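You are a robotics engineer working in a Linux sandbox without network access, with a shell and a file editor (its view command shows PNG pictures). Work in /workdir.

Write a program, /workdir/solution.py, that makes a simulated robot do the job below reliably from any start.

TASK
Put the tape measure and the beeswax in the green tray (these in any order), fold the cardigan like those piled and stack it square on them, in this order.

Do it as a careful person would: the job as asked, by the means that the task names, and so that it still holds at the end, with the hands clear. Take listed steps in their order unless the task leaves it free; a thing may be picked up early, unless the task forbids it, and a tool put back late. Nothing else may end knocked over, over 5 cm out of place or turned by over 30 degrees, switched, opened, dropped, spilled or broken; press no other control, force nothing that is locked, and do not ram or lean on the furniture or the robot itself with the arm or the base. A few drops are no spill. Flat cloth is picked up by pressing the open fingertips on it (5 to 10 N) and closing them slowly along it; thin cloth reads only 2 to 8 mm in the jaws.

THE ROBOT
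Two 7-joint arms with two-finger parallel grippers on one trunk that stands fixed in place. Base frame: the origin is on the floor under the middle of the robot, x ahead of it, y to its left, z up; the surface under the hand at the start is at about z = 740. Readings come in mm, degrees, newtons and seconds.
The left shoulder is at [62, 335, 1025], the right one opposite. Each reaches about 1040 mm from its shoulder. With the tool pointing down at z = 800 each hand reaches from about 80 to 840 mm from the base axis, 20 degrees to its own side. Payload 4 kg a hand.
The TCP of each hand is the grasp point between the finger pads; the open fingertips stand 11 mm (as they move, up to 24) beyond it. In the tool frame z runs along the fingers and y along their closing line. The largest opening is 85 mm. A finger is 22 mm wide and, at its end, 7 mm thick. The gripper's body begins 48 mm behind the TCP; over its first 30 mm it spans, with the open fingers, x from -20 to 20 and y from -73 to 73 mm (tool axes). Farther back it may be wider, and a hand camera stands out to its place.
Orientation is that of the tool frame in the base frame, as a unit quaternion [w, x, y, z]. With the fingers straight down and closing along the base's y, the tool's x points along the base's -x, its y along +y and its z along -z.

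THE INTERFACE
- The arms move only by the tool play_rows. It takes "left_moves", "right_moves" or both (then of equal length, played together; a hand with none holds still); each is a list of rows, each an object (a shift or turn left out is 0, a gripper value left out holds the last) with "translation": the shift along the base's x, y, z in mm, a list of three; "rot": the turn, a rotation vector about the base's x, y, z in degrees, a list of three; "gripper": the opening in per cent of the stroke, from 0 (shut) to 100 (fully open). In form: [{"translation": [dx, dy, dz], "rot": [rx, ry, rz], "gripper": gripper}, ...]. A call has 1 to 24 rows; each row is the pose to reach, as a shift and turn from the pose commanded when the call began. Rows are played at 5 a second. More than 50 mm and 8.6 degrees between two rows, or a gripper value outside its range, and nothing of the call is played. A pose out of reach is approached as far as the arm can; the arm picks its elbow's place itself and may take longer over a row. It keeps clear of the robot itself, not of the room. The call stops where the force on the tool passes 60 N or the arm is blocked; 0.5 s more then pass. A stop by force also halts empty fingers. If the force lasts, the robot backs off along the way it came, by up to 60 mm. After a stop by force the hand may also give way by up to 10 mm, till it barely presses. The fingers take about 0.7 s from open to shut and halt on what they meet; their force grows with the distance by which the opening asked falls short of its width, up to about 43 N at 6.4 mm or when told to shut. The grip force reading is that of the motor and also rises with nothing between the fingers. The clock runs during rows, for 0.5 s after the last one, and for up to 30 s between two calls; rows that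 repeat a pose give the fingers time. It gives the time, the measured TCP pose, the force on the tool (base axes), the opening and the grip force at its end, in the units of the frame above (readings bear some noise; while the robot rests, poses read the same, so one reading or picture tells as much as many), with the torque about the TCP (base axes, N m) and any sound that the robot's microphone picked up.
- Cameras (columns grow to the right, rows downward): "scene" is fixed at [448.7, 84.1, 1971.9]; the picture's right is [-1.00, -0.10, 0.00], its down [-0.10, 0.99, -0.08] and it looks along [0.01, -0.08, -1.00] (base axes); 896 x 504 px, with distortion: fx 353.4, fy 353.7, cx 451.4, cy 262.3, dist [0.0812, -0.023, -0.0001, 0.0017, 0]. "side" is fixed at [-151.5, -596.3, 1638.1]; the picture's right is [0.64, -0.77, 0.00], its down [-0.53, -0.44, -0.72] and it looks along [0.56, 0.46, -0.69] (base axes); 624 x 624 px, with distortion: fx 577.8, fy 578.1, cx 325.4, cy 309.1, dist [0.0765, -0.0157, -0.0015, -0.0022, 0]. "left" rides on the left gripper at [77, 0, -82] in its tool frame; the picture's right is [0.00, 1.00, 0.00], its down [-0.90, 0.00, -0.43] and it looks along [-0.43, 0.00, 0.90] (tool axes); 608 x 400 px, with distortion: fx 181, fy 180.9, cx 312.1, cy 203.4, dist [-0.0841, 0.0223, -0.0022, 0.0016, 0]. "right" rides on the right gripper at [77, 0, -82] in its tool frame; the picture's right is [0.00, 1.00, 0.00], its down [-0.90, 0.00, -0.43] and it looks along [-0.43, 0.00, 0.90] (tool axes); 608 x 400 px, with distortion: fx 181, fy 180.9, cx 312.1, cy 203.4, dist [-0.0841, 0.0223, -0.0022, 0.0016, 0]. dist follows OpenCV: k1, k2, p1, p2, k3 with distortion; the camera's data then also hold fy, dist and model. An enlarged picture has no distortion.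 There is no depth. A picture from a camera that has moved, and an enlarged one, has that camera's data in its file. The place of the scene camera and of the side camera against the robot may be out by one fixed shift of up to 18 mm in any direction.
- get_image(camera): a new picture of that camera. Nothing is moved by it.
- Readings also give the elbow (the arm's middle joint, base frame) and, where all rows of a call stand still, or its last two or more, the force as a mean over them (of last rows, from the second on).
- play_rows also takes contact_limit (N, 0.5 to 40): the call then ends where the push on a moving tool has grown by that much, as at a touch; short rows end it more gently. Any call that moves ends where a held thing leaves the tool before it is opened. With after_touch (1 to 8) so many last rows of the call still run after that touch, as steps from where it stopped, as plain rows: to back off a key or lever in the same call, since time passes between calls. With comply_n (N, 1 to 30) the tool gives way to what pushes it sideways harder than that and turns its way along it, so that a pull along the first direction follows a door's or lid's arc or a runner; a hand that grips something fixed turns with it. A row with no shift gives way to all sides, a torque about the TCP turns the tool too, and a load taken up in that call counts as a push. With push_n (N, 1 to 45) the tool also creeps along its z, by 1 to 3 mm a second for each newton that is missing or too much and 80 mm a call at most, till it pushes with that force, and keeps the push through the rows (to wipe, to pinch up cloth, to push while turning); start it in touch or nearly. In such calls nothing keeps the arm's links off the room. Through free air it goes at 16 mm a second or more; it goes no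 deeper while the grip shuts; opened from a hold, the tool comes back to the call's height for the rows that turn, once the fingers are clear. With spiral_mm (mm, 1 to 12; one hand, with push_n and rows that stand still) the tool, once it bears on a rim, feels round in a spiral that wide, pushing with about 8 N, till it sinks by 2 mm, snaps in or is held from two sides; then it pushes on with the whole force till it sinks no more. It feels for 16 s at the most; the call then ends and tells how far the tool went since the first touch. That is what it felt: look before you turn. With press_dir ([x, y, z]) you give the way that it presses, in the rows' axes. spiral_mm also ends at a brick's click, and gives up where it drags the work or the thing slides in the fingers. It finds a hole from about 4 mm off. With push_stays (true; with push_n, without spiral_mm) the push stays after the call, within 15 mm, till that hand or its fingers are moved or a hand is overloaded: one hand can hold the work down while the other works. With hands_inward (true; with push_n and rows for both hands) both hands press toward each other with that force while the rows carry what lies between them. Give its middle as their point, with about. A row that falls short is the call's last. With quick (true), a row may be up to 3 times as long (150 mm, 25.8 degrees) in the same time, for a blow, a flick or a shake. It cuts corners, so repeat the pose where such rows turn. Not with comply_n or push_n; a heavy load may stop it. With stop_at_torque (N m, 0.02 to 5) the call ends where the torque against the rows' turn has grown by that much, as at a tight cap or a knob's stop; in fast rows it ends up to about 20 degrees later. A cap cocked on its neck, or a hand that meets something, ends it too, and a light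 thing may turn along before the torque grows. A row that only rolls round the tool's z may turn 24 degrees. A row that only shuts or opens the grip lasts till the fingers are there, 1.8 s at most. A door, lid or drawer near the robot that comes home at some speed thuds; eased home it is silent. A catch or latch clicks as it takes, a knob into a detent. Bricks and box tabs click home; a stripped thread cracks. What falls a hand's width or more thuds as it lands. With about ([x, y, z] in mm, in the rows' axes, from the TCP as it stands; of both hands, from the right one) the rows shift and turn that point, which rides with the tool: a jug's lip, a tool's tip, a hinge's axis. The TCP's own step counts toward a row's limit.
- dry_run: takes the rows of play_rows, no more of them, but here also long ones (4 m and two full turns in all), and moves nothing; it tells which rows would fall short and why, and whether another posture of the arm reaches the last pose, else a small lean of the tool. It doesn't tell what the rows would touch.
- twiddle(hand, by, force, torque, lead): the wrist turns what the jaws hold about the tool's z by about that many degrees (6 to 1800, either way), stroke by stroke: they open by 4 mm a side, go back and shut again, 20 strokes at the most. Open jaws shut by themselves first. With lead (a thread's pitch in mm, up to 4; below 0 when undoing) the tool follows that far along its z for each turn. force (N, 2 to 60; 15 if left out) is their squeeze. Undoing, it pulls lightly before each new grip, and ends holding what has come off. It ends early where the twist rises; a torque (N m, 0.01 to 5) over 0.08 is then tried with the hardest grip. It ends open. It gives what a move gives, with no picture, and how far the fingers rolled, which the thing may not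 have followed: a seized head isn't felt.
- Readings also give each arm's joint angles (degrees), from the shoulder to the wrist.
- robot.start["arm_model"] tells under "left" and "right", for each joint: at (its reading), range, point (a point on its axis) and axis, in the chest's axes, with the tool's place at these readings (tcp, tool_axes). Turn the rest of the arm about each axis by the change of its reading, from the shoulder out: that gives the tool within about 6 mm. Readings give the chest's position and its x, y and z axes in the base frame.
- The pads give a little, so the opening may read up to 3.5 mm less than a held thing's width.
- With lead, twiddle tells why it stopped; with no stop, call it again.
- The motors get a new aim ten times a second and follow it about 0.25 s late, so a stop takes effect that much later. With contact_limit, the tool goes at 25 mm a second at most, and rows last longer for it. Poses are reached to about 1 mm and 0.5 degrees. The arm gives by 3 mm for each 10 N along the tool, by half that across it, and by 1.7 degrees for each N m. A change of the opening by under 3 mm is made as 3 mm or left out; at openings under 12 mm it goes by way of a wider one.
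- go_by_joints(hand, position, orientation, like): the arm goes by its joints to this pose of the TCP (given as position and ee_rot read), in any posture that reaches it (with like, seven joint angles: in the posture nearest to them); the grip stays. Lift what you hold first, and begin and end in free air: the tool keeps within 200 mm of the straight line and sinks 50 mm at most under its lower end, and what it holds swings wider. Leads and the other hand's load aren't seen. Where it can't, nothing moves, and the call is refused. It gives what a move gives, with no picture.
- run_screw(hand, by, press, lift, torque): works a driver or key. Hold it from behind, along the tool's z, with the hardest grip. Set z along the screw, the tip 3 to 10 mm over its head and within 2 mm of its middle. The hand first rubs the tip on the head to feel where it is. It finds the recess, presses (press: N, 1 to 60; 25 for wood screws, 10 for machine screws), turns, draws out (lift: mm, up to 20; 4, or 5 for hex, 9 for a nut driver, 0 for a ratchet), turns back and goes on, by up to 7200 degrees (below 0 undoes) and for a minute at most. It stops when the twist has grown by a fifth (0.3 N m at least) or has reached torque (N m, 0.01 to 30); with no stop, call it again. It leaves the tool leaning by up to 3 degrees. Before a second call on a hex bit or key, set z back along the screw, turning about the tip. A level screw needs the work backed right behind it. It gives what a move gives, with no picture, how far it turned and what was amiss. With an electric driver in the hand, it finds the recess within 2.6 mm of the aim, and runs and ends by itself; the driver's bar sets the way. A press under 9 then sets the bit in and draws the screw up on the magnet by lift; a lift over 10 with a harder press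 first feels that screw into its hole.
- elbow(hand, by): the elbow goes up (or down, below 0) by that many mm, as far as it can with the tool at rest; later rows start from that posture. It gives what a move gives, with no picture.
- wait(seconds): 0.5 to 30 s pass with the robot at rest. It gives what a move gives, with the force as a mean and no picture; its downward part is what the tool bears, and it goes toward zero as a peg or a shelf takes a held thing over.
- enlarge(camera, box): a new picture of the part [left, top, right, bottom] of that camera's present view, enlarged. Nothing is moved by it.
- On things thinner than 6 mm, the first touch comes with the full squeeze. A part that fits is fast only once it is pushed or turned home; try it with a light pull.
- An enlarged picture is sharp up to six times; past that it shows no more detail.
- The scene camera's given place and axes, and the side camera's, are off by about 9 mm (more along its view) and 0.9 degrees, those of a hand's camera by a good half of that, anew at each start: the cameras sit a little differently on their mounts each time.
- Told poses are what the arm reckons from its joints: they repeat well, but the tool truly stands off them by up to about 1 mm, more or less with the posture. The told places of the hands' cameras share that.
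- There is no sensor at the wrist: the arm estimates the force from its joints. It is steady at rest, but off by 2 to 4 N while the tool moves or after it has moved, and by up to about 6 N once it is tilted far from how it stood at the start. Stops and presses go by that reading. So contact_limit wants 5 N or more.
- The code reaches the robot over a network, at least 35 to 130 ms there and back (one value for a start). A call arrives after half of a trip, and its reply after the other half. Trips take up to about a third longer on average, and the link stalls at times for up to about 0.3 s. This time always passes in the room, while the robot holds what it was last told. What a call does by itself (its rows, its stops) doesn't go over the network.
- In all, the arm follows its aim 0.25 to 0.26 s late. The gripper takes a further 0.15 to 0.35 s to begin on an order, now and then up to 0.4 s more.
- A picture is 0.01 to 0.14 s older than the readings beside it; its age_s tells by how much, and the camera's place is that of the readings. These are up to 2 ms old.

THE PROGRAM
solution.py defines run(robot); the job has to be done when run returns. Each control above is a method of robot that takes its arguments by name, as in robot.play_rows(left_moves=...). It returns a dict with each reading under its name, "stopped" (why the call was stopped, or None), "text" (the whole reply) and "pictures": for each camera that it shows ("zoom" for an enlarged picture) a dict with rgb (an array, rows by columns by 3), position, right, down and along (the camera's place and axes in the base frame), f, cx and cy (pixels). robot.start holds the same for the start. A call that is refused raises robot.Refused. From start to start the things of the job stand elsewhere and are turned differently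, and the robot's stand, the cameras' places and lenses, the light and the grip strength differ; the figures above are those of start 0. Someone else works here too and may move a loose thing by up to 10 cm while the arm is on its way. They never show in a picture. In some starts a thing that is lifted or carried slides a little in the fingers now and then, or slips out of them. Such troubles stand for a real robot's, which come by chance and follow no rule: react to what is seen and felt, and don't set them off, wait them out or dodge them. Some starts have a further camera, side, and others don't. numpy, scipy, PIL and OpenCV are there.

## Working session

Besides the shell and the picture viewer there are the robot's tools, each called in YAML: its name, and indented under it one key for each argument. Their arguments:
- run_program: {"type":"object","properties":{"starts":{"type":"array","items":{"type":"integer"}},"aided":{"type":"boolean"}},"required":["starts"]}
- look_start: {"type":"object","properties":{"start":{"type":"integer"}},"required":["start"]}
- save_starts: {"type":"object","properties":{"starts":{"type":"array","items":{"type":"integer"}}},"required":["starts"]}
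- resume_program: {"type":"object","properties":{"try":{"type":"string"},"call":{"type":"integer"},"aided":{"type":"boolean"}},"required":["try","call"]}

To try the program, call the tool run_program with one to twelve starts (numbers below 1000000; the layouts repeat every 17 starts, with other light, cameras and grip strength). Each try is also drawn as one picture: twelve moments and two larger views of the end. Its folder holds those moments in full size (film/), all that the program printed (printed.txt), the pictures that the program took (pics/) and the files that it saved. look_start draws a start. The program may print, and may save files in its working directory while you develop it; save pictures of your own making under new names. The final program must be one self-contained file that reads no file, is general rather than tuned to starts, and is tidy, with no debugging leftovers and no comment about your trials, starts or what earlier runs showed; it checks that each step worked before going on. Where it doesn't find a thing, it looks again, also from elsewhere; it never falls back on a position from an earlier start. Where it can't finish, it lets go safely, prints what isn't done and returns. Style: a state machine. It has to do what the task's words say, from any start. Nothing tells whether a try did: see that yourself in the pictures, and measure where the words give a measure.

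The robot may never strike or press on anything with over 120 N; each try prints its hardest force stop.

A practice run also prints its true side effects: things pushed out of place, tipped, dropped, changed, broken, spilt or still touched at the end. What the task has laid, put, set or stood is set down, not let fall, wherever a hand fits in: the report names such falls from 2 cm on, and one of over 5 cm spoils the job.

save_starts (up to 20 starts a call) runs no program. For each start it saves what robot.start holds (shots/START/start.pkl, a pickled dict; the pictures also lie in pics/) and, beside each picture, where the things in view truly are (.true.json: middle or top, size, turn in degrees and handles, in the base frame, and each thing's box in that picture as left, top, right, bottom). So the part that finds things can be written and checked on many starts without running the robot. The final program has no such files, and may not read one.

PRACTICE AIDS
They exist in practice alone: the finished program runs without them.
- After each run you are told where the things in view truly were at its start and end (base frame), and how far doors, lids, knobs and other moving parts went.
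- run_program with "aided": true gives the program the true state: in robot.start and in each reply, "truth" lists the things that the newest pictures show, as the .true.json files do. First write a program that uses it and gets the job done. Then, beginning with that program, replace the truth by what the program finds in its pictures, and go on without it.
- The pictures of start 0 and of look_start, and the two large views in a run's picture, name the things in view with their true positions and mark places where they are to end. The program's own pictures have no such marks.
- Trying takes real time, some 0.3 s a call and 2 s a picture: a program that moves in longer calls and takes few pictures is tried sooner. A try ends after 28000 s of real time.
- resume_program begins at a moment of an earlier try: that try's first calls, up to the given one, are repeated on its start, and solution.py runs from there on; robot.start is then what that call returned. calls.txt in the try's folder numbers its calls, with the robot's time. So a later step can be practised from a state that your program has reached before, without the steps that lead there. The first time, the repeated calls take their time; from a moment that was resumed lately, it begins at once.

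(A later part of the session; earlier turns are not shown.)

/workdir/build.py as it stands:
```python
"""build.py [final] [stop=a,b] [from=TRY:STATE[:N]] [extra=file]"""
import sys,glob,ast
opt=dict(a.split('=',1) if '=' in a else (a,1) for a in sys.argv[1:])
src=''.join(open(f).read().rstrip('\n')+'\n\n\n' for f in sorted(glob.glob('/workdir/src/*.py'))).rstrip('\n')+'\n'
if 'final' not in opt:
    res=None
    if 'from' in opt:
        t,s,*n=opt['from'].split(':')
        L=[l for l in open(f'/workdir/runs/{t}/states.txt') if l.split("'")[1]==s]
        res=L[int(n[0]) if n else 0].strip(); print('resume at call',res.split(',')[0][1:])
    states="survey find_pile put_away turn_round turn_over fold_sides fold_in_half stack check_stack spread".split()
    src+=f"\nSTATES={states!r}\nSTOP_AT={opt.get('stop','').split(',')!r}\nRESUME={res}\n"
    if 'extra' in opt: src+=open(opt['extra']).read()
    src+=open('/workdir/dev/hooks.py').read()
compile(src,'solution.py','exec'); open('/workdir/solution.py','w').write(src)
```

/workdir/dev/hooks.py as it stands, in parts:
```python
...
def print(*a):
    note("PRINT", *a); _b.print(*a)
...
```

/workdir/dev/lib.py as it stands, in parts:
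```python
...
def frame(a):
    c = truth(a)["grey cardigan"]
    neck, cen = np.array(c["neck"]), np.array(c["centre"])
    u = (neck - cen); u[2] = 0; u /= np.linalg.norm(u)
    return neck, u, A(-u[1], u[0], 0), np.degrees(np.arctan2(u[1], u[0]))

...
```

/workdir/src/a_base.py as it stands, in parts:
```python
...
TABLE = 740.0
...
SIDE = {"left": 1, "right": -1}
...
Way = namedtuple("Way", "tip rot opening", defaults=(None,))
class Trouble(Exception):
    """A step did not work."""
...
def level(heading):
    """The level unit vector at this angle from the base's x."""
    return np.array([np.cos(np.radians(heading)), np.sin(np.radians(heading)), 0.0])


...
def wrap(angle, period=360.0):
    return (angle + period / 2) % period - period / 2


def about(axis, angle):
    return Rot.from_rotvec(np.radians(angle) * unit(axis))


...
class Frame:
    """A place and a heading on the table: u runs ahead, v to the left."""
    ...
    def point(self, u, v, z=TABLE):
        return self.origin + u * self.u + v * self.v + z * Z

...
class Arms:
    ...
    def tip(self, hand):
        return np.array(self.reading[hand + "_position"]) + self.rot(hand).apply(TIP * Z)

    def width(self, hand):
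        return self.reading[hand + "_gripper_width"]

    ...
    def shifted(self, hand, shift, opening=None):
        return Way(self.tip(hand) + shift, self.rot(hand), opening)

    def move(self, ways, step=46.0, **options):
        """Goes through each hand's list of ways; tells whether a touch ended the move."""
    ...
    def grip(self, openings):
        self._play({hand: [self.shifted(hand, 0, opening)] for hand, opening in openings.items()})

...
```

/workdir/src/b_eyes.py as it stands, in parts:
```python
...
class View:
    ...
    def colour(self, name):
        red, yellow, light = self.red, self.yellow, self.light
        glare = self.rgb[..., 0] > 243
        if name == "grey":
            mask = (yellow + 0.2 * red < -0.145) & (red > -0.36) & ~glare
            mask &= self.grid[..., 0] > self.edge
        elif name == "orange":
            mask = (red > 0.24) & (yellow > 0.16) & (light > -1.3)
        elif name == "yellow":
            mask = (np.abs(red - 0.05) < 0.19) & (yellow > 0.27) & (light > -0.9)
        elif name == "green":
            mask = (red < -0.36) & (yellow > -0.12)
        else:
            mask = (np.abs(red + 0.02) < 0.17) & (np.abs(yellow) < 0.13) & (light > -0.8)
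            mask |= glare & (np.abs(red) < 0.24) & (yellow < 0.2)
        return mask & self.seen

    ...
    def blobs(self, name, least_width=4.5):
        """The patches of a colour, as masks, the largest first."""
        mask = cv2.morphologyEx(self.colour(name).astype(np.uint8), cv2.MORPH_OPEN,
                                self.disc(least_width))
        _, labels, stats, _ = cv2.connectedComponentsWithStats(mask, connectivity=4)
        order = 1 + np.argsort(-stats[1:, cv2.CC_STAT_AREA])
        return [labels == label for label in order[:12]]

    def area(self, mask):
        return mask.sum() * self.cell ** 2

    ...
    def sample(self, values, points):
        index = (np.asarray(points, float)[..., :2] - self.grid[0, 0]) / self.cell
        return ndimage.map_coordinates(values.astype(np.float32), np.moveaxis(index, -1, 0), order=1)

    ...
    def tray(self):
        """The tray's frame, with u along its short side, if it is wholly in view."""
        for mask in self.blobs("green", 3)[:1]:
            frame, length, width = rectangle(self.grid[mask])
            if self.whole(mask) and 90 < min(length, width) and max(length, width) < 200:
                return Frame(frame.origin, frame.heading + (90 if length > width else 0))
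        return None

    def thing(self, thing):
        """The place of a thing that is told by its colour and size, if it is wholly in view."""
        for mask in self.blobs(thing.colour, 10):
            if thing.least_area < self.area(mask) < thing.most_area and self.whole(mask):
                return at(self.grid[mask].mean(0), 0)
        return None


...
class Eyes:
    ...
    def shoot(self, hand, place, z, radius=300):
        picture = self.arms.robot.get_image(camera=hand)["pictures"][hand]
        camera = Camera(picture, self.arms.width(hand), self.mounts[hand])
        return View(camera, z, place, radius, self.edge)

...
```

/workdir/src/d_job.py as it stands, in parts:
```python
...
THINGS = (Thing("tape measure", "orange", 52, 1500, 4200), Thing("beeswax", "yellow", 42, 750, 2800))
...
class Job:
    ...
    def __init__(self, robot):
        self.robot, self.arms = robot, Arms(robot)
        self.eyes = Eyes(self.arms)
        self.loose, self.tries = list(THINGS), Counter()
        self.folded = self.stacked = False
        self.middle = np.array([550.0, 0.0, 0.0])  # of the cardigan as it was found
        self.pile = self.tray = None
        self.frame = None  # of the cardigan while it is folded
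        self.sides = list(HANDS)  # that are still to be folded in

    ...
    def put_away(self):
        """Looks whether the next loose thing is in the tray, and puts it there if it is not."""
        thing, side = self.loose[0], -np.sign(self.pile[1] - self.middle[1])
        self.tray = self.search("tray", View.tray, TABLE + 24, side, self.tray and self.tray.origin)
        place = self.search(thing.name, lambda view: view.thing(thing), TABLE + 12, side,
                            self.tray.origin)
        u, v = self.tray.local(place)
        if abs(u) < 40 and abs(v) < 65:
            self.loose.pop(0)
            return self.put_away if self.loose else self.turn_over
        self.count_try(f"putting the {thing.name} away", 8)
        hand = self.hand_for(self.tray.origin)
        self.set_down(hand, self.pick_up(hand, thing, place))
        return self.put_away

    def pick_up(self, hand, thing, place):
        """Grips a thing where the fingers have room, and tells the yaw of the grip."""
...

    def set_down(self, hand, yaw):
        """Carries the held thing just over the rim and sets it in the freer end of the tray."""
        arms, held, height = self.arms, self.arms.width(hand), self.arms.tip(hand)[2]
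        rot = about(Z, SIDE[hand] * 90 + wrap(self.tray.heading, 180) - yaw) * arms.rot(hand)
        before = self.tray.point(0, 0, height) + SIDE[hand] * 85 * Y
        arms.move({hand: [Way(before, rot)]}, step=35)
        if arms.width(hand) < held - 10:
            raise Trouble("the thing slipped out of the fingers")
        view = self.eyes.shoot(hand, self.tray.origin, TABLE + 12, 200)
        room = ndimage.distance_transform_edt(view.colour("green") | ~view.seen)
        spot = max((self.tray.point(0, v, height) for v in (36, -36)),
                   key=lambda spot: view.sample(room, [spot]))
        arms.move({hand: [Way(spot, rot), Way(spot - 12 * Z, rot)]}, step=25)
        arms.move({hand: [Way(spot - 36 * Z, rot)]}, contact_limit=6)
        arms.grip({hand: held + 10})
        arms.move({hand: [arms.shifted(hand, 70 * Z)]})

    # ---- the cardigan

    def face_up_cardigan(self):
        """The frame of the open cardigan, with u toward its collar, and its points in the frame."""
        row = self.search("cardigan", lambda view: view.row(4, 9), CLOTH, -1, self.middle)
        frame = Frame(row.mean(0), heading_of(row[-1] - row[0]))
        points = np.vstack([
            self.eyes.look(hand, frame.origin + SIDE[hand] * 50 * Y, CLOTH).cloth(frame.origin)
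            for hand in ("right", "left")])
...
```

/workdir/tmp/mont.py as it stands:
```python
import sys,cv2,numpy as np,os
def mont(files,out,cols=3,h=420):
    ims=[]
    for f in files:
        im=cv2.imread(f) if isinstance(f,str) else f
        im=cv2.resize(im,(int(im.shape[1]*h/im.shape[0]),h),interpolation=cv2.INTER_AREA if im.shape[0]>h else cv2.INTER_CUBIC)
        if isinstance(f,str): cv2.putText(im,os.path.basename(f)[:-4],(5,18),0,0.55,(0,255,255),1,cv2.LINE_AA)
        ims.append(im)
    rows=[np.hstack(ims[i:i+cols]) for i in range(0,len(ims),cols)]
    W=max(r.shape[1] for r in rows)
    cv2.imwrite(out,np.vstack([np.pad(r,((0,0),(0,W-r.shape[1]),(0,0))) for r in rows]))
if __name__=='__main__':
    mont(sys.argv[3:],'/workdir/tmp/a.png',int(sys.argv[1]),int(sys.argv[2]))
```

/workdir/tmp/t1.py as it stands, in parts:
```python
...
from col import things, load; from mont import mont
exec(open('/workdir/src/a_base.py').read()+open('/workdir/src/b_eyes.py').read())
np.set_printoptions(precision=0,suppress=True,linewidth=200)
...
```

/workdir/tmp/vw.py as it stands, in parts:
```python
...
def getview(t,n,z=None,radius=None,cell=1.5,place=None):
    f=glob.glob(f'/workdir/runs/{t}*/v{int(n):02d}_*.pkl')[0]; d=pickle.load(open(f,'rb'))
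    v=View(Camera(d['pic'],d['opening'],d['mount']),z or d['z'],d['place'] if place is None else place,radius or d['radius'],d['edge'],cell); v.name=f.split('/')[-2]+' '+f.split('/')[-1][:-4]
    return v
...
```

View /workdir/tmp/a.png

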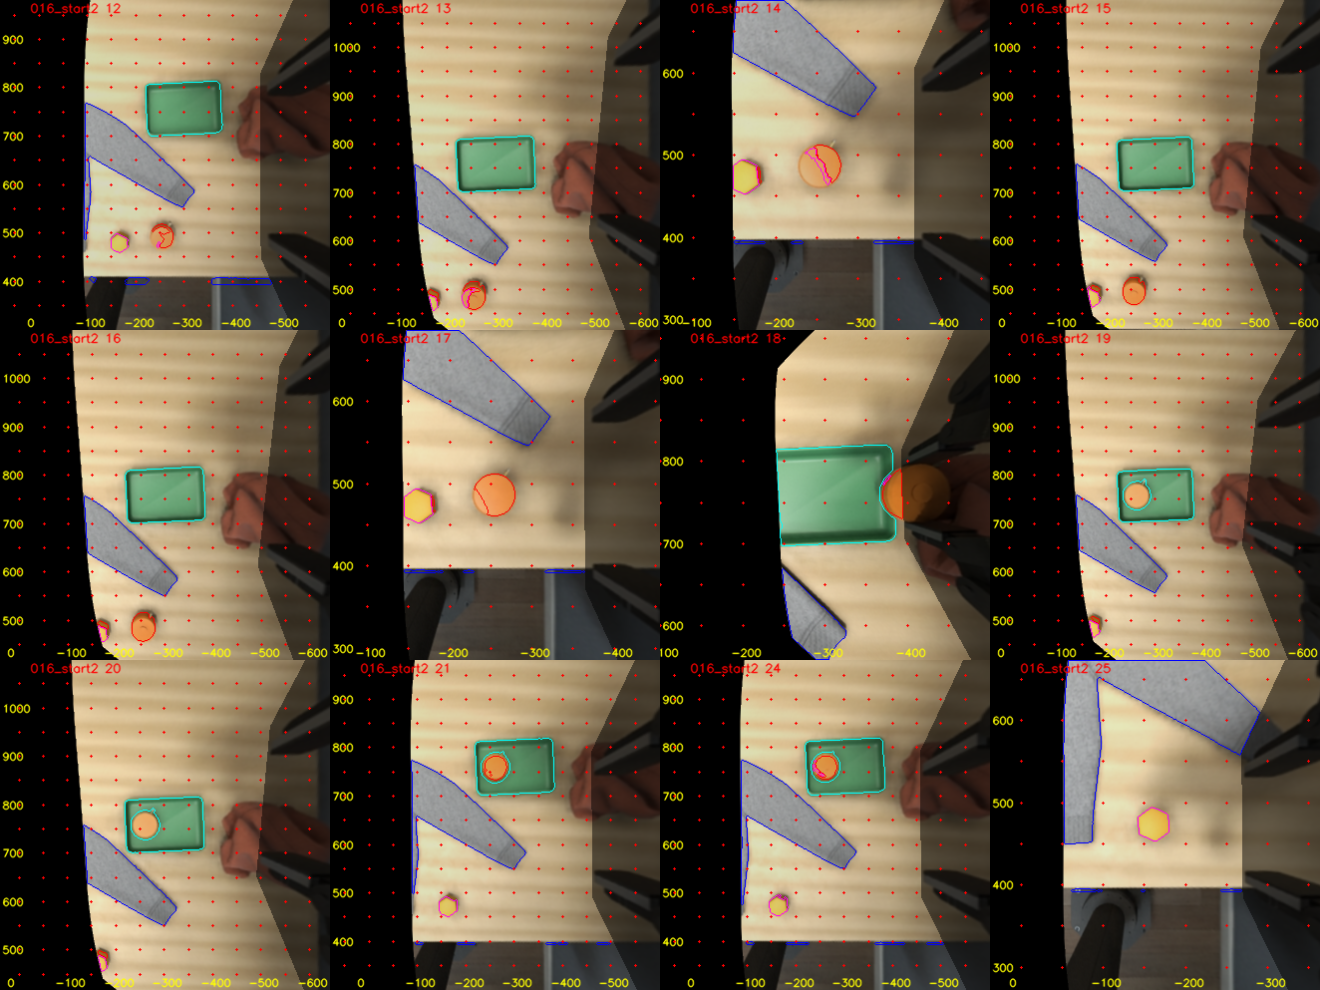

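```bash
cd /workdir; cat > tmp/t2.py <<'E'
exec(open('/workdir/tmp/vw.py').read().split("if __name__")[0])
np.set_printoptions(precision=2)
T={'016_start2':dict(tape=[(485,-254),(757,-260)],wax=[(473,-162),(759,-335)]),'016_start14':dict(tape=[(262,-289),(622,-259)],wax=[(354,-199),(649,-330)])}
for t in T:
  for f in sorted(glob.glob(f'/workdir/runs/{t}/v*put_away.pkl')):
    n=f.split('/')[-1][1:3]; v=getview(t,n,z=763); o=[]
    for k,ps in T[t].items():
        for p in ps:
            m=(np.linalg.norm(v.grid-p,axis=-1)<12)&v.seen
            if m.sum()>50 and (np.median(v.red[m])>0.05 or np.median(v.yellow[m])>0.1): o.append('%s r%.2f y%.2f l%.2f rgb%s'%(k,*(np.median(a[m]) for a in (v.red,v.yellow,v.light)),np.median(v.rgb[m],0).astype(int)))
    w=v.colour('wood')
    print(t[-2:],n,*o,'| wood',np.percentile(v.red[w],[1,99]),np.percentile(v.yellow[w],[1,99]))
E
python3 tmp/t2.py
```

```text
t2 12 tape r0.25 y0.28 l-0.17 rgb[254 176 101] wax r-0.04 y0.47 l0.11 rgb[254 236 112] | wood [-0.11  0.05] [-0.1   0.07]
t2 13 tape r0.26 y0.42 l-0.15 rgb[254 172  85] | wood [-0.12  0.04] [-0.08  0.06]
t2 14 tape r0.22 y0.29 l-0.12 rgb[254 181 104] wax r-0.05 y0.49 l0.16 rgb[254 239 114] | wood [-0.11  0.08] [-0.08  0.11]
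t2 15 tape r0.33 y0.43 l-0.15 rgb[254 160  78] wax r0.01 y0.50 l0.17 rgb[254 223 102] | wood [-0.09  0.04] [-0.07  0.06]
t2 16 tape r0.35 y0.42 l-0.15 rgb[253 156  76] | wood [-0.07  0.04] [-0.07  0.06]
t2 17 tape r0.33 y0.34 l-0.15 rgb[252 160  88] wax r0.04 y0.50 l0.15 rgb[254 217 102] | wood [-0.06  0.05] [-0.08  0.08]
t2 18 | wood [-0.04  0.04] [-0.08  0.06]
t2 19 tape r0.18 y0.19 l0.02 rgb[254 187 117] | wood [-0.07  0.04] [-0.07  0.06]
t2 20 tape r0.18 y0.19 l0.02 rgb[254 187 117] | wood [-0.07  0.04] [-0.07  0.06]
t2 21 tape r0.30 y0.50 l-0.18 rgb[254 166  77] wax r0.01 y0.47 l0.11 rgb[254 224 107] | wood [-0.11  0.05] [-0.08  0.07]
t2 22 tape r0.17 y0.19 l0.03 rgb[254 189 119] | wood [-0.07  0.04] [-0.07  0.06]
t2 23 tape r0.09 y0.20 l0.02 rgb[254 204 128] | wood [-0.12  0.04] [-0.08  0.06]
t2 24 tape r0.29 y0.49 l-0.18 rgb[254 168  77] wax r-0.00 y0.47 l0.11 rgb[254 226 108] wax r-0.58 y0.10 l-0.28 rgb[ 95 153 107] | wood [-0.11  0.05] [-0.08  0.07]
t2 25 wax r0.05 y0.56 l0.05 rgb[254 216  96] | wood [-0.1   0.04] [-0.11  0.08]
t2 26 tape r0.11 y0.20 l0.01 rgb[254 200 124] | wood [-0.08  0.09] [-0.08  0.15]
t2 27 tape r0.15 y0.19 l0.02 rgb[254 192 120] wax r0.09 y0.59 l0.08 rgb[254 204  85] | wood [-0.09  0.04] [-0.07  0.06]
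t2 28 tape r0.13 y0.19 l0.03 rgb[254 196 123] wax r0.08 y0.59 l0.08 rgb[254 207  86] | wood [-0.11  0.04] [-0.07  0.06]
14 12 tape r0.41 y0.61 l-0.38 rgb[211 120  45] tape r-0.64 y0.11 l-0.12 rgb[ 93 157 103] wax r0.11 y0.51 l0.09 rgb[251 196  85] | wood [-0.05  0.03] [-0.08  0.06]
14 13 wax r0.11 y0.53 l0.14 rgb[226 175  74] | wood [-0.04  0.04] [-0.06  0.05]
14 14 tape r0.41 y0.62 l-0.38 rgb[201 114  43] tape r-0.65 y0.11 l-0.12 rgb[ 88 150  98] wax r0.11 y0.51 l0.09 rgb[237 185  81] wax r-0.64 y0.10 l-0.27 rgb[ 76 129  85] | wood [-0.05  0.03] [-0.08  0.06]
14 15 tape r0.33 y0.29 l-0.18 rgb[225 140  76] wax r0.12 y0.59 l0.10 rgb[241 186  74] | wood [-0.03  0.03] [-0.11  0.06]
14 16 | wood [-0.04  0.03] [-0.04  0.04]
14 17 tape r0.27 y0.16 l-0.01 rgb[254 168 103] wax r0.11 y0.52 l0.14 rgb[251 196  83] | wood [-0.04  0.04] [-0.06  0.05]
14 18 tape r0.26 y0.16 l-0.01 rgb[254 169 105] wax r0.10 y0.52 l0.14 rgb[254 198  84] | wood [-0.04  0.04] [-0.06  0.05]
14 19 tape r0.39 y0.56 l-0.21 rgb[237 139  56] wax r0.11 y0.50 l0.09 rgb[243 189  83] wax r-0.65 y0.10 l-0.26 rgb[ 77 131  86] | wood [-0.05  0.03] [-0.08  0.06]
14 20 tape r0.23 y0.16 l-0.01 rgb[254 176 108] wax r0.07 y0.53 l0.14 rgb[254 205  88] | wood [-0.04  0.04] [-0.06  0.06]
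14 21 tape r0.27 y0.16 l-0.01 rgb[245 161 100] wax r0.11 y0.53 l0.14 rgb[242 188  80] | wood [-0.04  0.03] [-0.06  0.05]
14 22 wax r0.12 y0.56 l0.05 rgb[237 184  76] | wood [-0.04  0.03] [-0.09  0.07]
14 23 tape r0.28 y0.19 l-0.07 rgb[226 147  85] | wood [-0.03  0.04] [-0.07  0.05]
14 24 tape r0.27 y0.16 l-0.01 rgb[243 160  99] wax r0.12 y0.59 l0.06 rgb[224 172  67] | wood [-0.04  0.04] [-0.06  0.05]
14 25 tape r0.27 y0.17 l-0.01 rgb[232 153  93] wax r0.12 y0.60 l0.06 rgb[215 165  64] | wood [-0.04  0.04] [-0.06  0.05]
```

```bash
cd /workdir; python3 - <<'E'
p='/workdir/src/b_eyes.py'; s=open(p).read()
a=s.index('        elif name == "orange":'); b=s.index('        elif name == "green":')
s=s[:a]+'''        elif name in ("orange", "yellow"):
            waxen = (yellow > 0.31) & (red < 0.3 * yellow + 0.25 * dark)
            mask = (red + yellow > 0.2 + 0.6 * dark) & (yellow > 0.1) & (waxen == (name == "yellow"))
'''+s[b:]
s=s.replace('''        glare = self.rgb[..., 0] > 243
''','''        glare, dark = self.rgb[..., 0] > 243, np.maximum(-light, 0)
''').replace("0.3 * yellow + 0.25 * dark","0.3 * yellow")
open(p,'w').write(s)
p='/workdir/src/d_job.py'; s=open(p).read()
a=s.index('    def set_down('); b=s.index('    # ---- the cardigan')
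s=s[:a]+'''    def set_down(self, hand, thing, yaw):
        """Carries the held thing just over the rim and sets it in the free end of the tray."""
        arms, held = self.arms, self.arms.width(hand)
        heading = wrap(self.tray.heading, 180)
        rot = about(Z, SIDE[hand] * 90 + heading - yaw) * arms.rot(hand)
        spot = self.tray.point(0, self.free_end * 36, arms.tip(hand)[2])
        before = Frame(spot, heading).point(-105, SIDE[hand] * 75, spot[2])
        arms.move({hand: [Way(before, rot)]}, step=35)
        view = self.eyes.shoot(hand, spot, TABLE + 12, 200)
        ring = [spot + (thing.width / 2 + 4) * level(angle) for angle in range(0, 360, 15)]
        if view.sample(view.colour("green"), ring).mean() < 0.8:
            raise Trouble("the place in the tray is not free")
        arms.move({hand: [Way(spot, rot), Way(spot - 12 * Z, rot)]}, step=30)
        if arms.width(hand) < held - 10:
            raise Trouble(f"the {thing.name} slipped out of the fingers")
        arms.move({hand: [Way(spot - 36 * Z, rot)]}, contact_limit=6)
        arms.grip({hand: held + 10})
        arms.move({hand: [arms.shifted(hand, 70 * Z)]})

'''+s[b:]
s=s.replace("self.set_down(hand, self.pick_up(hand, thing, place))","self.set_down(hand, thing, self.pick_up(hand, thing, place))")
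s=s.replace('''            self.loose.pop(0)
''','''            self.loose.pop(0)
            self.free_end = -1 if v > 0 else 1
''').replace('''        self.pile = self.tray = None
''','''        self.pile = self.tray = None
        self.free_end = 1  # of the tray
''')
open(p,'w').write(s)
p='/workdir/src/b_eyes.py'; s=open(p).read()
s=s.replace('''                return Frame(frame.origin, frame.heading + (90 if length > width else 0))''','''                return Frame(frame.origin, wrap(frame.heading + (90 if length > width else 0), 180))''')
open(p,'w').write(s)
p='/workdir/src/d_job.py'; s=open(p).read()
s=s.replace('''        heading = wrap(self.tray.heading, 180)
''','').replace("SIDE[hand] * 90 + heading - yaw","SIDE[hand] * 90 + self.tray.heading - yaw").replace("Frame(spot, heading)","Frame(spot, self.tray.heading)")
open(p,'w').write(s)
E
cat > tmp/t2.py <<'E'
exec(open('/workdir/tmp/vw.py').read().split("if __name__")[0])
T={'016_start2':[[(485,-254),(757,-260)],[(473,-162),(759,-335)]],'016_start14':[[(262,-289),(622,-259)],[(354,-199),(649,-330)]]}
for t in T:
  for f in sorted(glob.glob(f'/workdir/runs/{t}/v*put_away.pkl')):
    n=f.split('/')[-1][1:3]; v=getview(t,n,z=752); o=[]
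    for th,ps in zip(THINGS,T[t]):
        p=v.thing(th); o.append([int(v.area(m)) for m in v.blobs(th.colour,10)])
        if p is not None: o.append(min((p[:2]-q for q in ps),key=np.linalg.norm))
    print(t[-2:],n,*o)
E
python3 tmp/t2.py;  python3 tmp/t1.py | cut -c1-200 | head -40
```

```text
t2 12 [2202] [ 1.3 -0. ] [1210] [ 1.  -0.1]
t2 13 [2502] [ 1.3 -0.1] [504]
t2 14 [2094] [2.8 0.1] [1044]
t2 15 [2481] [ 1.8 -0.2] [873]
t2 16 [2513] [ 0.6 -0.2] [605]
t2 17 [2189] [1.6 0.8] [1172]
t2 18 [1120] []
t2 19 [2025] [ 1.4 -1.2] [762]
t2 20 [2013] [1.6 0.6] [612]
t2 21 [2184] [ 3. -0.] [1262] [-0.3  0.3]
t2 22 [2007] [1.3 0. ] [688]
t2 23 [1953] [1.3 0.2] [609]
t2 24 [2171] [ 3.7 -0.6] [1262] [ 0.7 -0.3]
t2 25 [] [1215] [1.4 1.3]
t2 26 [1613] [384]
t2 27 [1998] [1.2 0.2] [1248] [ 1.6 -0.6]
t2 28 [1993] [1.2 0.2] [1253] [ 1.4 -0.8]
14 12 [2481] [-1.5  0.3] [1208] [ 0.3 -0.1]
14 13 [] [1437] [ 0.9 -0.5]
14 14 [2472] [-1.5  0.2] [1208] [ 0.2 -0.2]
14 15 [2126] [ 0.8 -1.4] [936]
14 16 [209] []
14 17 [2036] [-0.7  0.6] [1410] [ 0.1 -0.1]
14 18 [2040] [-0.5  0.5] [1404] [ 0.5 -0.1]
14 19 [2333] [ 3.8 -0.3] [1199] [ 0.3 -0. ]
14 20 [2004] [-0.4  0.6] [1433] [ 0.7 -0.4]
14 21 [2036] [-0.6  0.4] [1426] [ 0.3 -0.5]
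14 22 [] [1219] [ 0.7 -1.1]
14 23 [1518] []
14 24 [2063] [-0.7  0.5] [1253] [ 0.6 -1.5]
14 25 [2058] [-0.6  0.7] [1262] [ 0.7 -1.2]
0 5 5 0.10 7 5 0.07 [(2283, [1.0, -6.0])] [(1143, [3.0, -5.0])] [(16074, [1.0, -10.0])]
1 4 4 0.06 7 5 0.07 [(2427, [-0.0, 1.0])] [(1167, [0.0, -0.0])] [(16283, [-6.0, -4.0])]
2 2 2 0.06 4 3 0.06 [(2322, [-1.0, -0.0])] [(1248, [-3.0, 0.0])] []
3 4 4 0.06 4 3 0.06 [(2376, [4.0, 1.0])] [(1125, [5.0, -0.0])] []
4 5 5 0.05 6 5 0.06 [(2315, [-1.0, -3.0])] [(1104, [0.0, -3.0])] [(9859, [-24.0, -3.0])]
5 3 3 0.06 4 3 0.06 [(2607, [-4.0, -8.0])] [(1215, [-6.0, -5.0])] []
6 2 2 0.06 3 3 0.06 [(2290, [4.0, -9.0])] [(1244, [5.0, -6.0])] []
7 4 4 0.06 5 4 0.06 [(2315, [9.0, -5.0])] [(1185, [10.0, -3.0])] [(5611, [-24.0, -8.0])]
8 3 3 0.06 5 4 0.05 [(2439, [-1.0, -7.0])] [(1212, [-2.0, -4.0])] []
9 6 5 0.06 7 5 0.05 [(2358, [-0.0, 1.0])] [(1080, [-0.0, 0.0])] [(12467, [-16.0, -7.0])]
10 3 3 0.05 7 5 0.06 [(2160, [-6.0, -6.0])] [(1165, [-7.0, -5.0])] [(18432, [-1.0, -8.0])]
11 4 4 0.06 4 3 0.06 [(2364, [2.0, 2.0])] [(1206, [2.0, 4.0])] []
12 3 3 0.05 4 3 0.05 [(2322, [5.0, -6.0])] [(1163, [5.0, -5.0])] []
13 4 4 0.06 5 5 0.06 [(2416, [-10.0, -6.0])] [(1228, [-10.0, -0.0])] [(8505, [-28.0, -10.0])]
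14 6 5 0.06 7 5 0.06 [(2625, [-8.0, -16.0])] [(1251, [-2.0, -12.0])] [(8817, [-19.0, -14.0])]
15 4 4 0.06 5 4 0.06 [(2342, [1.0, -9.0])] [(1113, [1.0, -7.0])] [(2175, [643.0, -433.0])]
16 3 3 0.06 2 2 0.06 [(2607, [2.0, -7.0])] [(1269, [2.0, -3.0])] []
17 6 5 0.06 6 4 0.06 [(2412, [2.0, -11.0])] [(1190, [2.0, -11.0])] [(8734, [-23.0, -22.0])]
18 4 4 0.06 6 4 0.07 [(2301, [2.0, 1.0])] [(1185, [3.0, 2.0])] [(6797, [-29.0, -13.0])]
19 4 4 0.06 3 3 0.07 [(2216, [1.0, -4.0])] [(1219, [-1.0, -4.0])] []
20 4 4 0.07 5 4 0.06 [(2234, [-3.0, -1.0])] [(1077, [-2.0, 1.0])] []
21 4 4 0.07 5 4 0.07 [(2468, [-2.0, -4.0])] [(1138, [-2.0, -3.0])] []
22 4 4 0.06 4 3 0.07 [(2459, [5.0, -0.0])] [(1244, [3.0, 2.0])] []
23 3 3 0.06 3 3 0.06 [(2301, [7.0, -2.0])] [(1194, [7.0, 0.0])] []
24 5 5 0.06 7 5 0.06 [(2713, [-11.0, -10.0])] [(1381, [-8.0, -4.0])] [(12100, [-15.0, -24.0])]
25 3 3 0.07 5 4 0.06 [(2551, [-5.0, -12.0])] [(1296, [-6.0, -9.0])] [(2076, [-32.0, -68.0])]
26 5 5 0.06 7 5 0.06 [(2621, [-3.0, -10.0])] [(1269, [-1.0, -8.0])] [(11661, [-18.0, -28.0])]
27 6 5 0.06 4 4 0.06 [(906, [7.0, 1.0])] [] [(19885, [5.0, -4.0])]
28 5 5 0.05 5 4 0.06 [(2247, [5.0, 11.0])] [(1084, [6.0, 14.0])] []
29 4 4 0.06 5 4 0.06 [(2657, [-3.0, -9.0])] [(1278, [-2.0, -6.0])] [(3714, [-36.0, -35.0])]
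30 4 4 0.05 5 4 0.05 [(2569, [-10.0, -1.0])] [(1185, [-8.0, 2.0])] [(6005, [-40.0, -19.0])]
31 6 5 0.06 7 5 0.06 [(2583, [-1.0, -2.0])] [(1284, [2.0, -1.0])] [(12498, [-10.0, -6.0])]
32 5 4 0.06 5 4 0.05 [(2459, [-5.0, -4.0])] [(1260, [-5.0, -3.0])] [(3341, [634.0, -419.0])]
33 4 4 0.06 5 4 0.06 [(2421, [-0.0, -4.0])] [(1235, [2.0, 0.0])] []
```

```bash
cd /workdir; python3 build.py
```

```text
(no output)
```

run_program:
  starts: [4,2]

```text
start 4: the program ran to its end; ended at 223 s after 142 calls; force stops 0; side effects: none; picture: runs/017_start4/film.png
truly, at the start (base frame, mm): tape measure middle [373.0, -330.0, 751.0], turned 28.0 degrees; green tray top [674.0, -358.0, 745.0], turned 12.0 degrees; beeswax middle [370.0, -221.0, 750.0], turned 85.0 degrees; grey cardigan middle [524.0, 10.0, 742.0], its own corners (two of the hem, then the upper outer ends) [[428.0, 365.0, 746.0], [418.0, -342.0, 746.0], [663.0, -156.0, 741.0], [668.0, 172.0, 741.0]], the middle of its top edge [707.0, 8.0, 742.0], 100% lying open; folded cardigan middle [690.0, 333.0, 778.0], turned -89.0 degrees; folded cardigan middle [696.0, 341.0, 753.0], turned -91.0 degrees; green tray middle [674.0, -358.0, 752.0], turned 12.0 degrees
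truly, at the end (base frame, mm): tape measure middle [663.0, -323.0, 756.0], turned 10.0 degrees; green tray top [674.0, -358.0, 745.0], turned 12.0 degrees; beeswax middle [681.0, -393.0, 755.0], turned 97.0 degrees; grey cardigan middle [675.0, 340.0, 808.0], its own corners (two of the hem, then the upper outer ends) [[683.0, 358.0, 813.0], [703.0, 308.0, 800.0], [739.0, 278.0, 802.0], [725.0, 351.0, 808.0]], the middle of its top edge [751.0, 347.0, 799.0], 21% lying open; green tray middle [674.0, -358.0, 752.0], turned 12.0 degrees; orange shorts middle [625.0, -528.0, 773.0], its own corners (two of the hem, then the upper outer ends) [[571.0, -497.0, 741.0], [611.0, -602.0, 741.0], [665.0, -569.0, 744.0], [666.0, -518.0, 741.0]], the middle of its top edge [708.0, -525.0, 749.0], 22% lying open; folded cardigan middle [690.0, 333.0, 778.0], turned -89.0 degrees; folded cardigan middle [696.0, 341.0, 753.0], turned -91.0 degrees

start 2: the program ran to its end; ended at 232 s after 155 calls; force stops 0; side effects: none; picture: runs/017_start2/film.png
truly, at the start (base frame, mm): tape measure middle [485.0, -254.0, 751.0], turned -30.0 degrees; green tray top [758.0, -299.0, 745.0], turned 3.0 degrees; beeswax middle [473.0, -162.0, 750.0], turned 96.0 degrees; grey cardigan middle [624.0, 60.0, 742.0], its own corners (two of the hem, then the upper outer ends) [[499.0, 405.0, 746.0], [547.0, -299.0, 746.0], [776.0, -95.0, 741.0], [754.0, 233.0, 741.0]], the middle of its top edge [807.0, 72.0, 742.0], 100% lying open
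truly, at the end (base frame, mm): tape measure middle [756.0, -263.0, 756.0], turned -27.0 degrees; green tray top [758.0, -299.0, 745.0], turned 3.0 degrees; beeswax middle [760.0, -334.0, 755.0], turned 98.0 degrees; grey cardigan middle [553.0, 29.0, 755.0], its own corners (two of the hem, then the upper outer ends) [[502.0, 53.0, 747.0], [582.0, -48.0, 749.0], [481.0, -5.0, 759.0], [461.0, 47.0, 753.0]], the middle of its top edge [473.0, 36.0, 750.0], 28% lying open; green tray middle [758.0, -299.0, 752.0], turned 3.0 degrees; folded cardigan middle [790.0, 384.0, 778.0], turned -89.0 degrees; folded cardigan middle [795.0, 392.0, 753.0], turned -91.0 degrees
turn_over: the pinch caught no cloth
fold_sides: there is no cloth where it should be
fold_sides: there is no cloth where it should be
fold_sides: there is no cloth where it should be
fold_sides: there is no cloth where it should be
Not done: the cardigan is not folded.
Not done: the cardigan is not stacked square on the pile.
```

```bash
cd /workdir; sed -n '/STATE turn_over/,$p' runs/017_start4/log.txt | cut -c1-150 | grep -v "w85\|w25.[0-9] gf0$" | head -90; python3 tmp/vw.py 017_start4:fold 017_start4:stack 017_start4:check h=330 c=5 r=240
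```

```text
STATE turn_over call 61 t 70.9 real 114
    play t=73.4 n=9  | r [509. -46. 981.] miss 1 F[-2. -2. -0.] w53.3 gf0
  view v24_turn_over right [509.5  10.6   0. ] 744.0
    play t=74.5 n=2  | r [ 511.  -97. 1000.] miss 0 F[-1.  0. -1.] w53.3 gf0
  view v25_turn_over right [510.4 -39.3   0. ] 744.0
  view v26_turn_over left [510.4  60.7   0. ] 744.0
    play t=80.6 n=9  | l [665. 143. 752.] miss 1 F[-1.  0. -0.] w37.9 gf0 | r [ 661. -127.  752.] miss 0 F[ 0. -1.  1.] w38.4 gf0
    play t=83.2 n=10 ('push_n', 7)  | l [654. 135. 747.] miss 6 F[-0.  2.  7.] w2.9 gf30 | r [ 651. -119.  748.] miss 6 F[ 3. -3.  5.] w2.4 gf30
    play t=85.2 n=7  | l [591. 135. 945.] miss 6 F[-3. -0. -1.] w2.9 gf30 | r [ 588. -117.  944.] miss 7 F[ 0.  0. -1.] w2.4 gf30
    play t=87.8 n=10  | l [ 803.  115. 1082.] miss 1 F[-4. -2. -0.] w2.9 gf31 | r [ 802. -138. 1082.] miss 1 F[-2.  1. -0.] w2.4 gf30
    play t=92.2 n=19  | l [460. 115. 754.] miss 0 F[-2. -0.  0.] w2.9 gf30 | r [ 460. -139.  755.] miss 1 F[ 1. -0. -0.] w2.4 gf30
    play t=93.6 n=1  | l [460. 115. 754.] miss 0 F[-2. -0.  0.] w20.9 gf0 | r [ 460. -139.  755.] miss 0 F[ 1. -0.  0.] w21.1 gf0
    play t=95.0 n=3  | l [430. 150. 831.] miss 0 F[-2. -1. -0.] w20.9 gf0 | r [ 430. -174.  831.] miss 1 F[0. 1. 0.] w21.1 gf0
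STATE fold_sides call 74 t 95.0 real 317
    play t=98.3 n=7  | l [593.  96. 999.] miss 1 F[-1. -0.  1.] w20.9 gf0 | r [ 451. -302.  960.] miss 1 F[-1. -0. -2.] w21.1 gf0
  view v27_fold_sides left [592.   38.1 740. ] 744.0
    play t=101.3 n=8  | l [745. 167. 748.] miss 1 F[ 0.  1. -1.] w33.6 gf0
    play t=103.9 n=10 ('push_n', 7)  | l [734. 165. 745.] miss 5 F[2. 1. 6.] w2.4 gf30
    play t=106.9 n=12  | l [473.  25. 750.] miss 7 F[ 1. -1.  1.] w2.4 gf30
    play t=108.3 n=1  | l [473.  25. 750.] miss 0 F[ 1. -1.  1.] w24.5 gf0
    play t=109.7 n=3  | l [413.  20. 820.] miss 0 F[ 1.  1. -2.] w24.5 gf0
STATE fold_sides call 81 t 109.7 real 403
    play t=112.6 n=8  | l [ 591.   91. 1000.] miss 1 F[ 0.  1. -1.] w24.5 gf0
  view v28_fold_sides left [590.5  34.9 740. ] 744.0
    play t=116.0 n=13  | l [519. 169. 748.] miss 0 F[-0.  0.  1.] w42.5 gf0
    play t=118.6 n=10 ('push_n', 7)  | l [520. 153. 745.] miss 3 F[0. 3. 8.] w3.6 gf30
    play t=121.9 n=10  | l [503. -48. 752.] miss 4 F[ 2. -0.  0.] w3.6 gf30
    play t=123.1 n=1  | l [503. -48. 752.] miss 0 F[ 1. -0.  0.] w24.5 gf0
    play t=124.5 n=3  | l [452. -57. 823.] miss 1 F[ 0. -0.  0.] w24.5 gf0
STATE fold_sides call 88 t 124.5 real 495
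    play t=127.2 n=11  | l [590.  91. 999.] miss 1 F[-0.  1. -1.] w24.5 gf0
  view v29_fold_sides left [590.5  34.9 740. ] 744.0
STATE fold_sides call 90 t 127.2 real 500
    play t=130.0 n=6  | r [ 590. -123.  999.] miss 1 F[-1. -0. -1.] w21.1 gf0 | l [451. 274. 959.] miss 1 F[ 0.  1. -0.] w24.5 gf0
  view v30_fold_sides right [590.5 -65.1 740. ] 744.0
    play t=133.1 n=8  | r [ 742. -190.  749.] miss 1 F[ 2. -1. -1.] w34.3 gf0
    play t=135.7 n=10 ('push_n', 7)  | r [ 730. -190.  744.] miss 5 F[ 3. -1.  7.] w2.4 gf30
    play t=139.4 n=12  | r [473. -56. 749.] miss 7 F[ 0. -0.  1.] w2.9 gf30
    play t=140.6 n=1  | r [473. -56. 749.] miss 0 F[-1. -1.  1.] w24.5 gf0
    play t=141.8 n=3  | r [413. -51. 819.] miss 1 F[ 1. -0. -2.] w24.7 gf0
STATE fold_sides call 97 t 141.8 real 591
    play t=144.1 n=8  | r [ 591. -122. 1000.] miss 1 F[-1. -2. -2.] w24.7 gf0
  view v31_fold_sides right [590.5 -65.1 740. ] 744.0
    play t=147.4 n=13  | r [ 541. -183.  748.] miss 1 F[-1.  0.  0.] w41.5 gf0
    play t=150.0 n=10 ('push_n', 7)  | r [ 543. -166.  746.] miss 3 F[-1. -2.  8.] w6.5 gf8
    play t=152.4 n=9  | r [526.   2. 754.] miss 3 F[-2. -1.  3.] w6.5 gf7
STATE fold_sides call 104 t 154.9 real 655
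  view v32_fold_sides right [590.5 -65.1 740. ] 744.0
    play t=161.3 n=13  | r [ 726. -131.  748.] miss 0 F[-0.  0.  0.] w34.3 gf0
    play t=163.8 n=10 ('push_n', 7)  | r [ 727. -119.  744.] miss 4 F[-0. -4.  7.] w1.9 gf29
    play t=165.8 n=7  | r [723. -69. 751.] miss 5 F[-2. -0. -1.] w1.7 gf30
    play t=167.2 n=1  | r [723. -69. 750.] miss 2 F[-1. -0. -1.] w24.7 gf0
    play t=168.6 n=3  | r [674. -59. 820.] miss 0 F[-0. -1. -2.] w24.7 gf0
STATE fold_sides call 111 t 168.6 real 722
    play t=171.4 n=11  | r [ 591. -122. 1000.] miss 0 F[-1. -1. -2.] w24.7 gf0
  view v33_fold_sides right [590.5 -65.1 740. ] 744.0
STATE fold_in_half call 113 t 171.4 real 726
    play t=172.5 n=2  | r [591. -73. 998.] miss 2 F[ 0. -1. -1.] w24.7 gf0 | l [449. 325. 960.] miss 1 F[0. 1. 1.] w24.5 gf0
  view v34_fold_in_half right [590.5 -15.1 740. ] 744.0
    play t=175.8 n=9  | l [427.  51. 753.] miss 2 F[-1.  1.  0.] w42.7 gf0 | r [432. -86. 753.] miss 1 F[-2. -0.  1.] w41.5 gf0
    play t=178.4 n=10 ('push_n', 7)  | l [441.  41. 749.] miss 4 F[-2.  2.  7.] w4.8 gf3 | r [446. -76. 749.] miss 5 F[-4. -2.  9.] w2.9 gf30
    play t=179.8 n=1  | l [425.  42. 756.] miss 4 F[ 0.  1. -0.] w3.1 gf30 | r [424. -76. 757.] miss 4 F[-0. -1. -0.] w2.9 gf30
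    play t=184.1 n=15  | l [480.  46. 890.] miss 1 F[-3.  2. -0.] w3.1 gf30 | r [480. -81. 890.] miss 1 F[ 1.  0. -0.] w2.9 gf30
  view v35_fold_in_half left [610.  -17.2 740. ] 744.0
    play t=186.4 n=8  | l [576.  46. 758.] miss 2 F[-2.  2.  1.] w3.1 gf30 | r [577. -81. 759.] miss 1 F[-2.  0.  3.] w2.9 gf30
    play t=187.6 n=1  | l [576.  47. 758.] miss 1 F[-2.  2.  0.] w21.1 gf0 | r [577. -81. 758.] miss 1 F[-1.  0.  1.] w20.9 gf0
    play t=188.9 n=3  | l [607.  82. 835.] miss 1 F[-2.  3.  1.] w21.1 gf0 | r [ 608. -116.  835.] miss 1 F[-1. -0. -0.] w20.9 gf0
STATE stack call 123 t 188.9 real 849
    play t=192.1 n=8  | l [676. 392. 979.] miss 2 F[0. 1. 0.] w21.1 gf0
  view v36_stack left [675.1 336.1 790. ] 790.0
    play t=194.2 n=3  | l [577. 393. 951.] miss 1 F[-0. -0.  0.] w21.1 gf0
  view v37_stack left [576.2 336.1   0. ] 790.0
    play t=195.5 n=3  | l [691. 393. 950.] miss 1 F[-0.  0. -1.] w21.1 gf0
  view v38_stack left [691.2 336.1   0. ] 790.0
    play t=198.8 n=9  | l [527.  40. 940.] miss 1 F[ 1.  0. -1.] w21.1 gf0 | r [ 451. -356.  960.] miss 1 F[-1. -0. -1.] w20.9 gf0
  view v39_stack left [526.5 -17.2   0. ] 750.0
    play t=202.2 n=10  | l [598.  40. 753.] miss 1 F[-1.  2.  0.] w55.9 gf0 | r [593. -88. 753.] miss 1 F[ 0. -0.  1.] w55.9 gf0
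    play t=204.8 n=10 ('push_n', 7)  | l [576.  31. 753.] miss 4 F[-0.  2.  7.] w8.4 gf25 | r [572. -82. 753.] miss 3 F[ 1. -2.  7.] w4.8 gf30
    play t=207.4 n=10  | l [483.  35. 954.] miss 6 F[-1.  0. -1.] w8.4 gf25 | r [482. -85. 956.] miss 5 F[ 1. -1. -1.] w4.3 gf30
    play t=210.4 n=12  | l [612. 393. 950.] miss 1 F[-1.  1. -1.] w8.4 gf25 | r [613. 274. 950.] miss 1 F[-0. -2. -0.] w4.3 gf30
    play t=213.4 n=12  | l [735. 391. 805.] miss 6 F[-6.  2. 10.] w8.4 gf25 | r [735. 274. 806.] miss 8 F[-4. -0.  6.] w4.3 gf30
    play t=215.2 n=6  | l [758. 396. 800.] miss 4 F[-2.  0.  3.] w56.9 gf1 | r [759. 268. 805.] miss 2 F[-2. -1.  5.] w57.6 gf1
    play t=217.2 n=3  | l [758. 431. 897.] miss 3 F[-1.  1. -0.] w56.4 gf0 | r [758. 233. 899.] miss 6 F[-0. -1. -1.] w56.4 gf0
STATE check_stack call 138 t 217.2 real 1050
    play t=220.9 n=11  | l [687. 391. 981.] miss 1 F[ 2. -0.  0.] w56.4 gf0 | r [ 450. -150.  960.] miss 0 F[-0. -1. -0.] w56.4 gf0
  view v40_check_stack left [687.8 333.9   0. ] 794.6
    play t=223.4 n=9  | l [ 510.   69. 1000.] miss 1 F[ 0.  0. -0.] w56.4 gf0 | r [ 450. -330.  960.] miss 1 F[-1.  0. -1.] w56.4 gf0
  view v41_check_stack left [509.5  10.6   0. ] 744.0
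END call 142 t 223.4 real 1061
```

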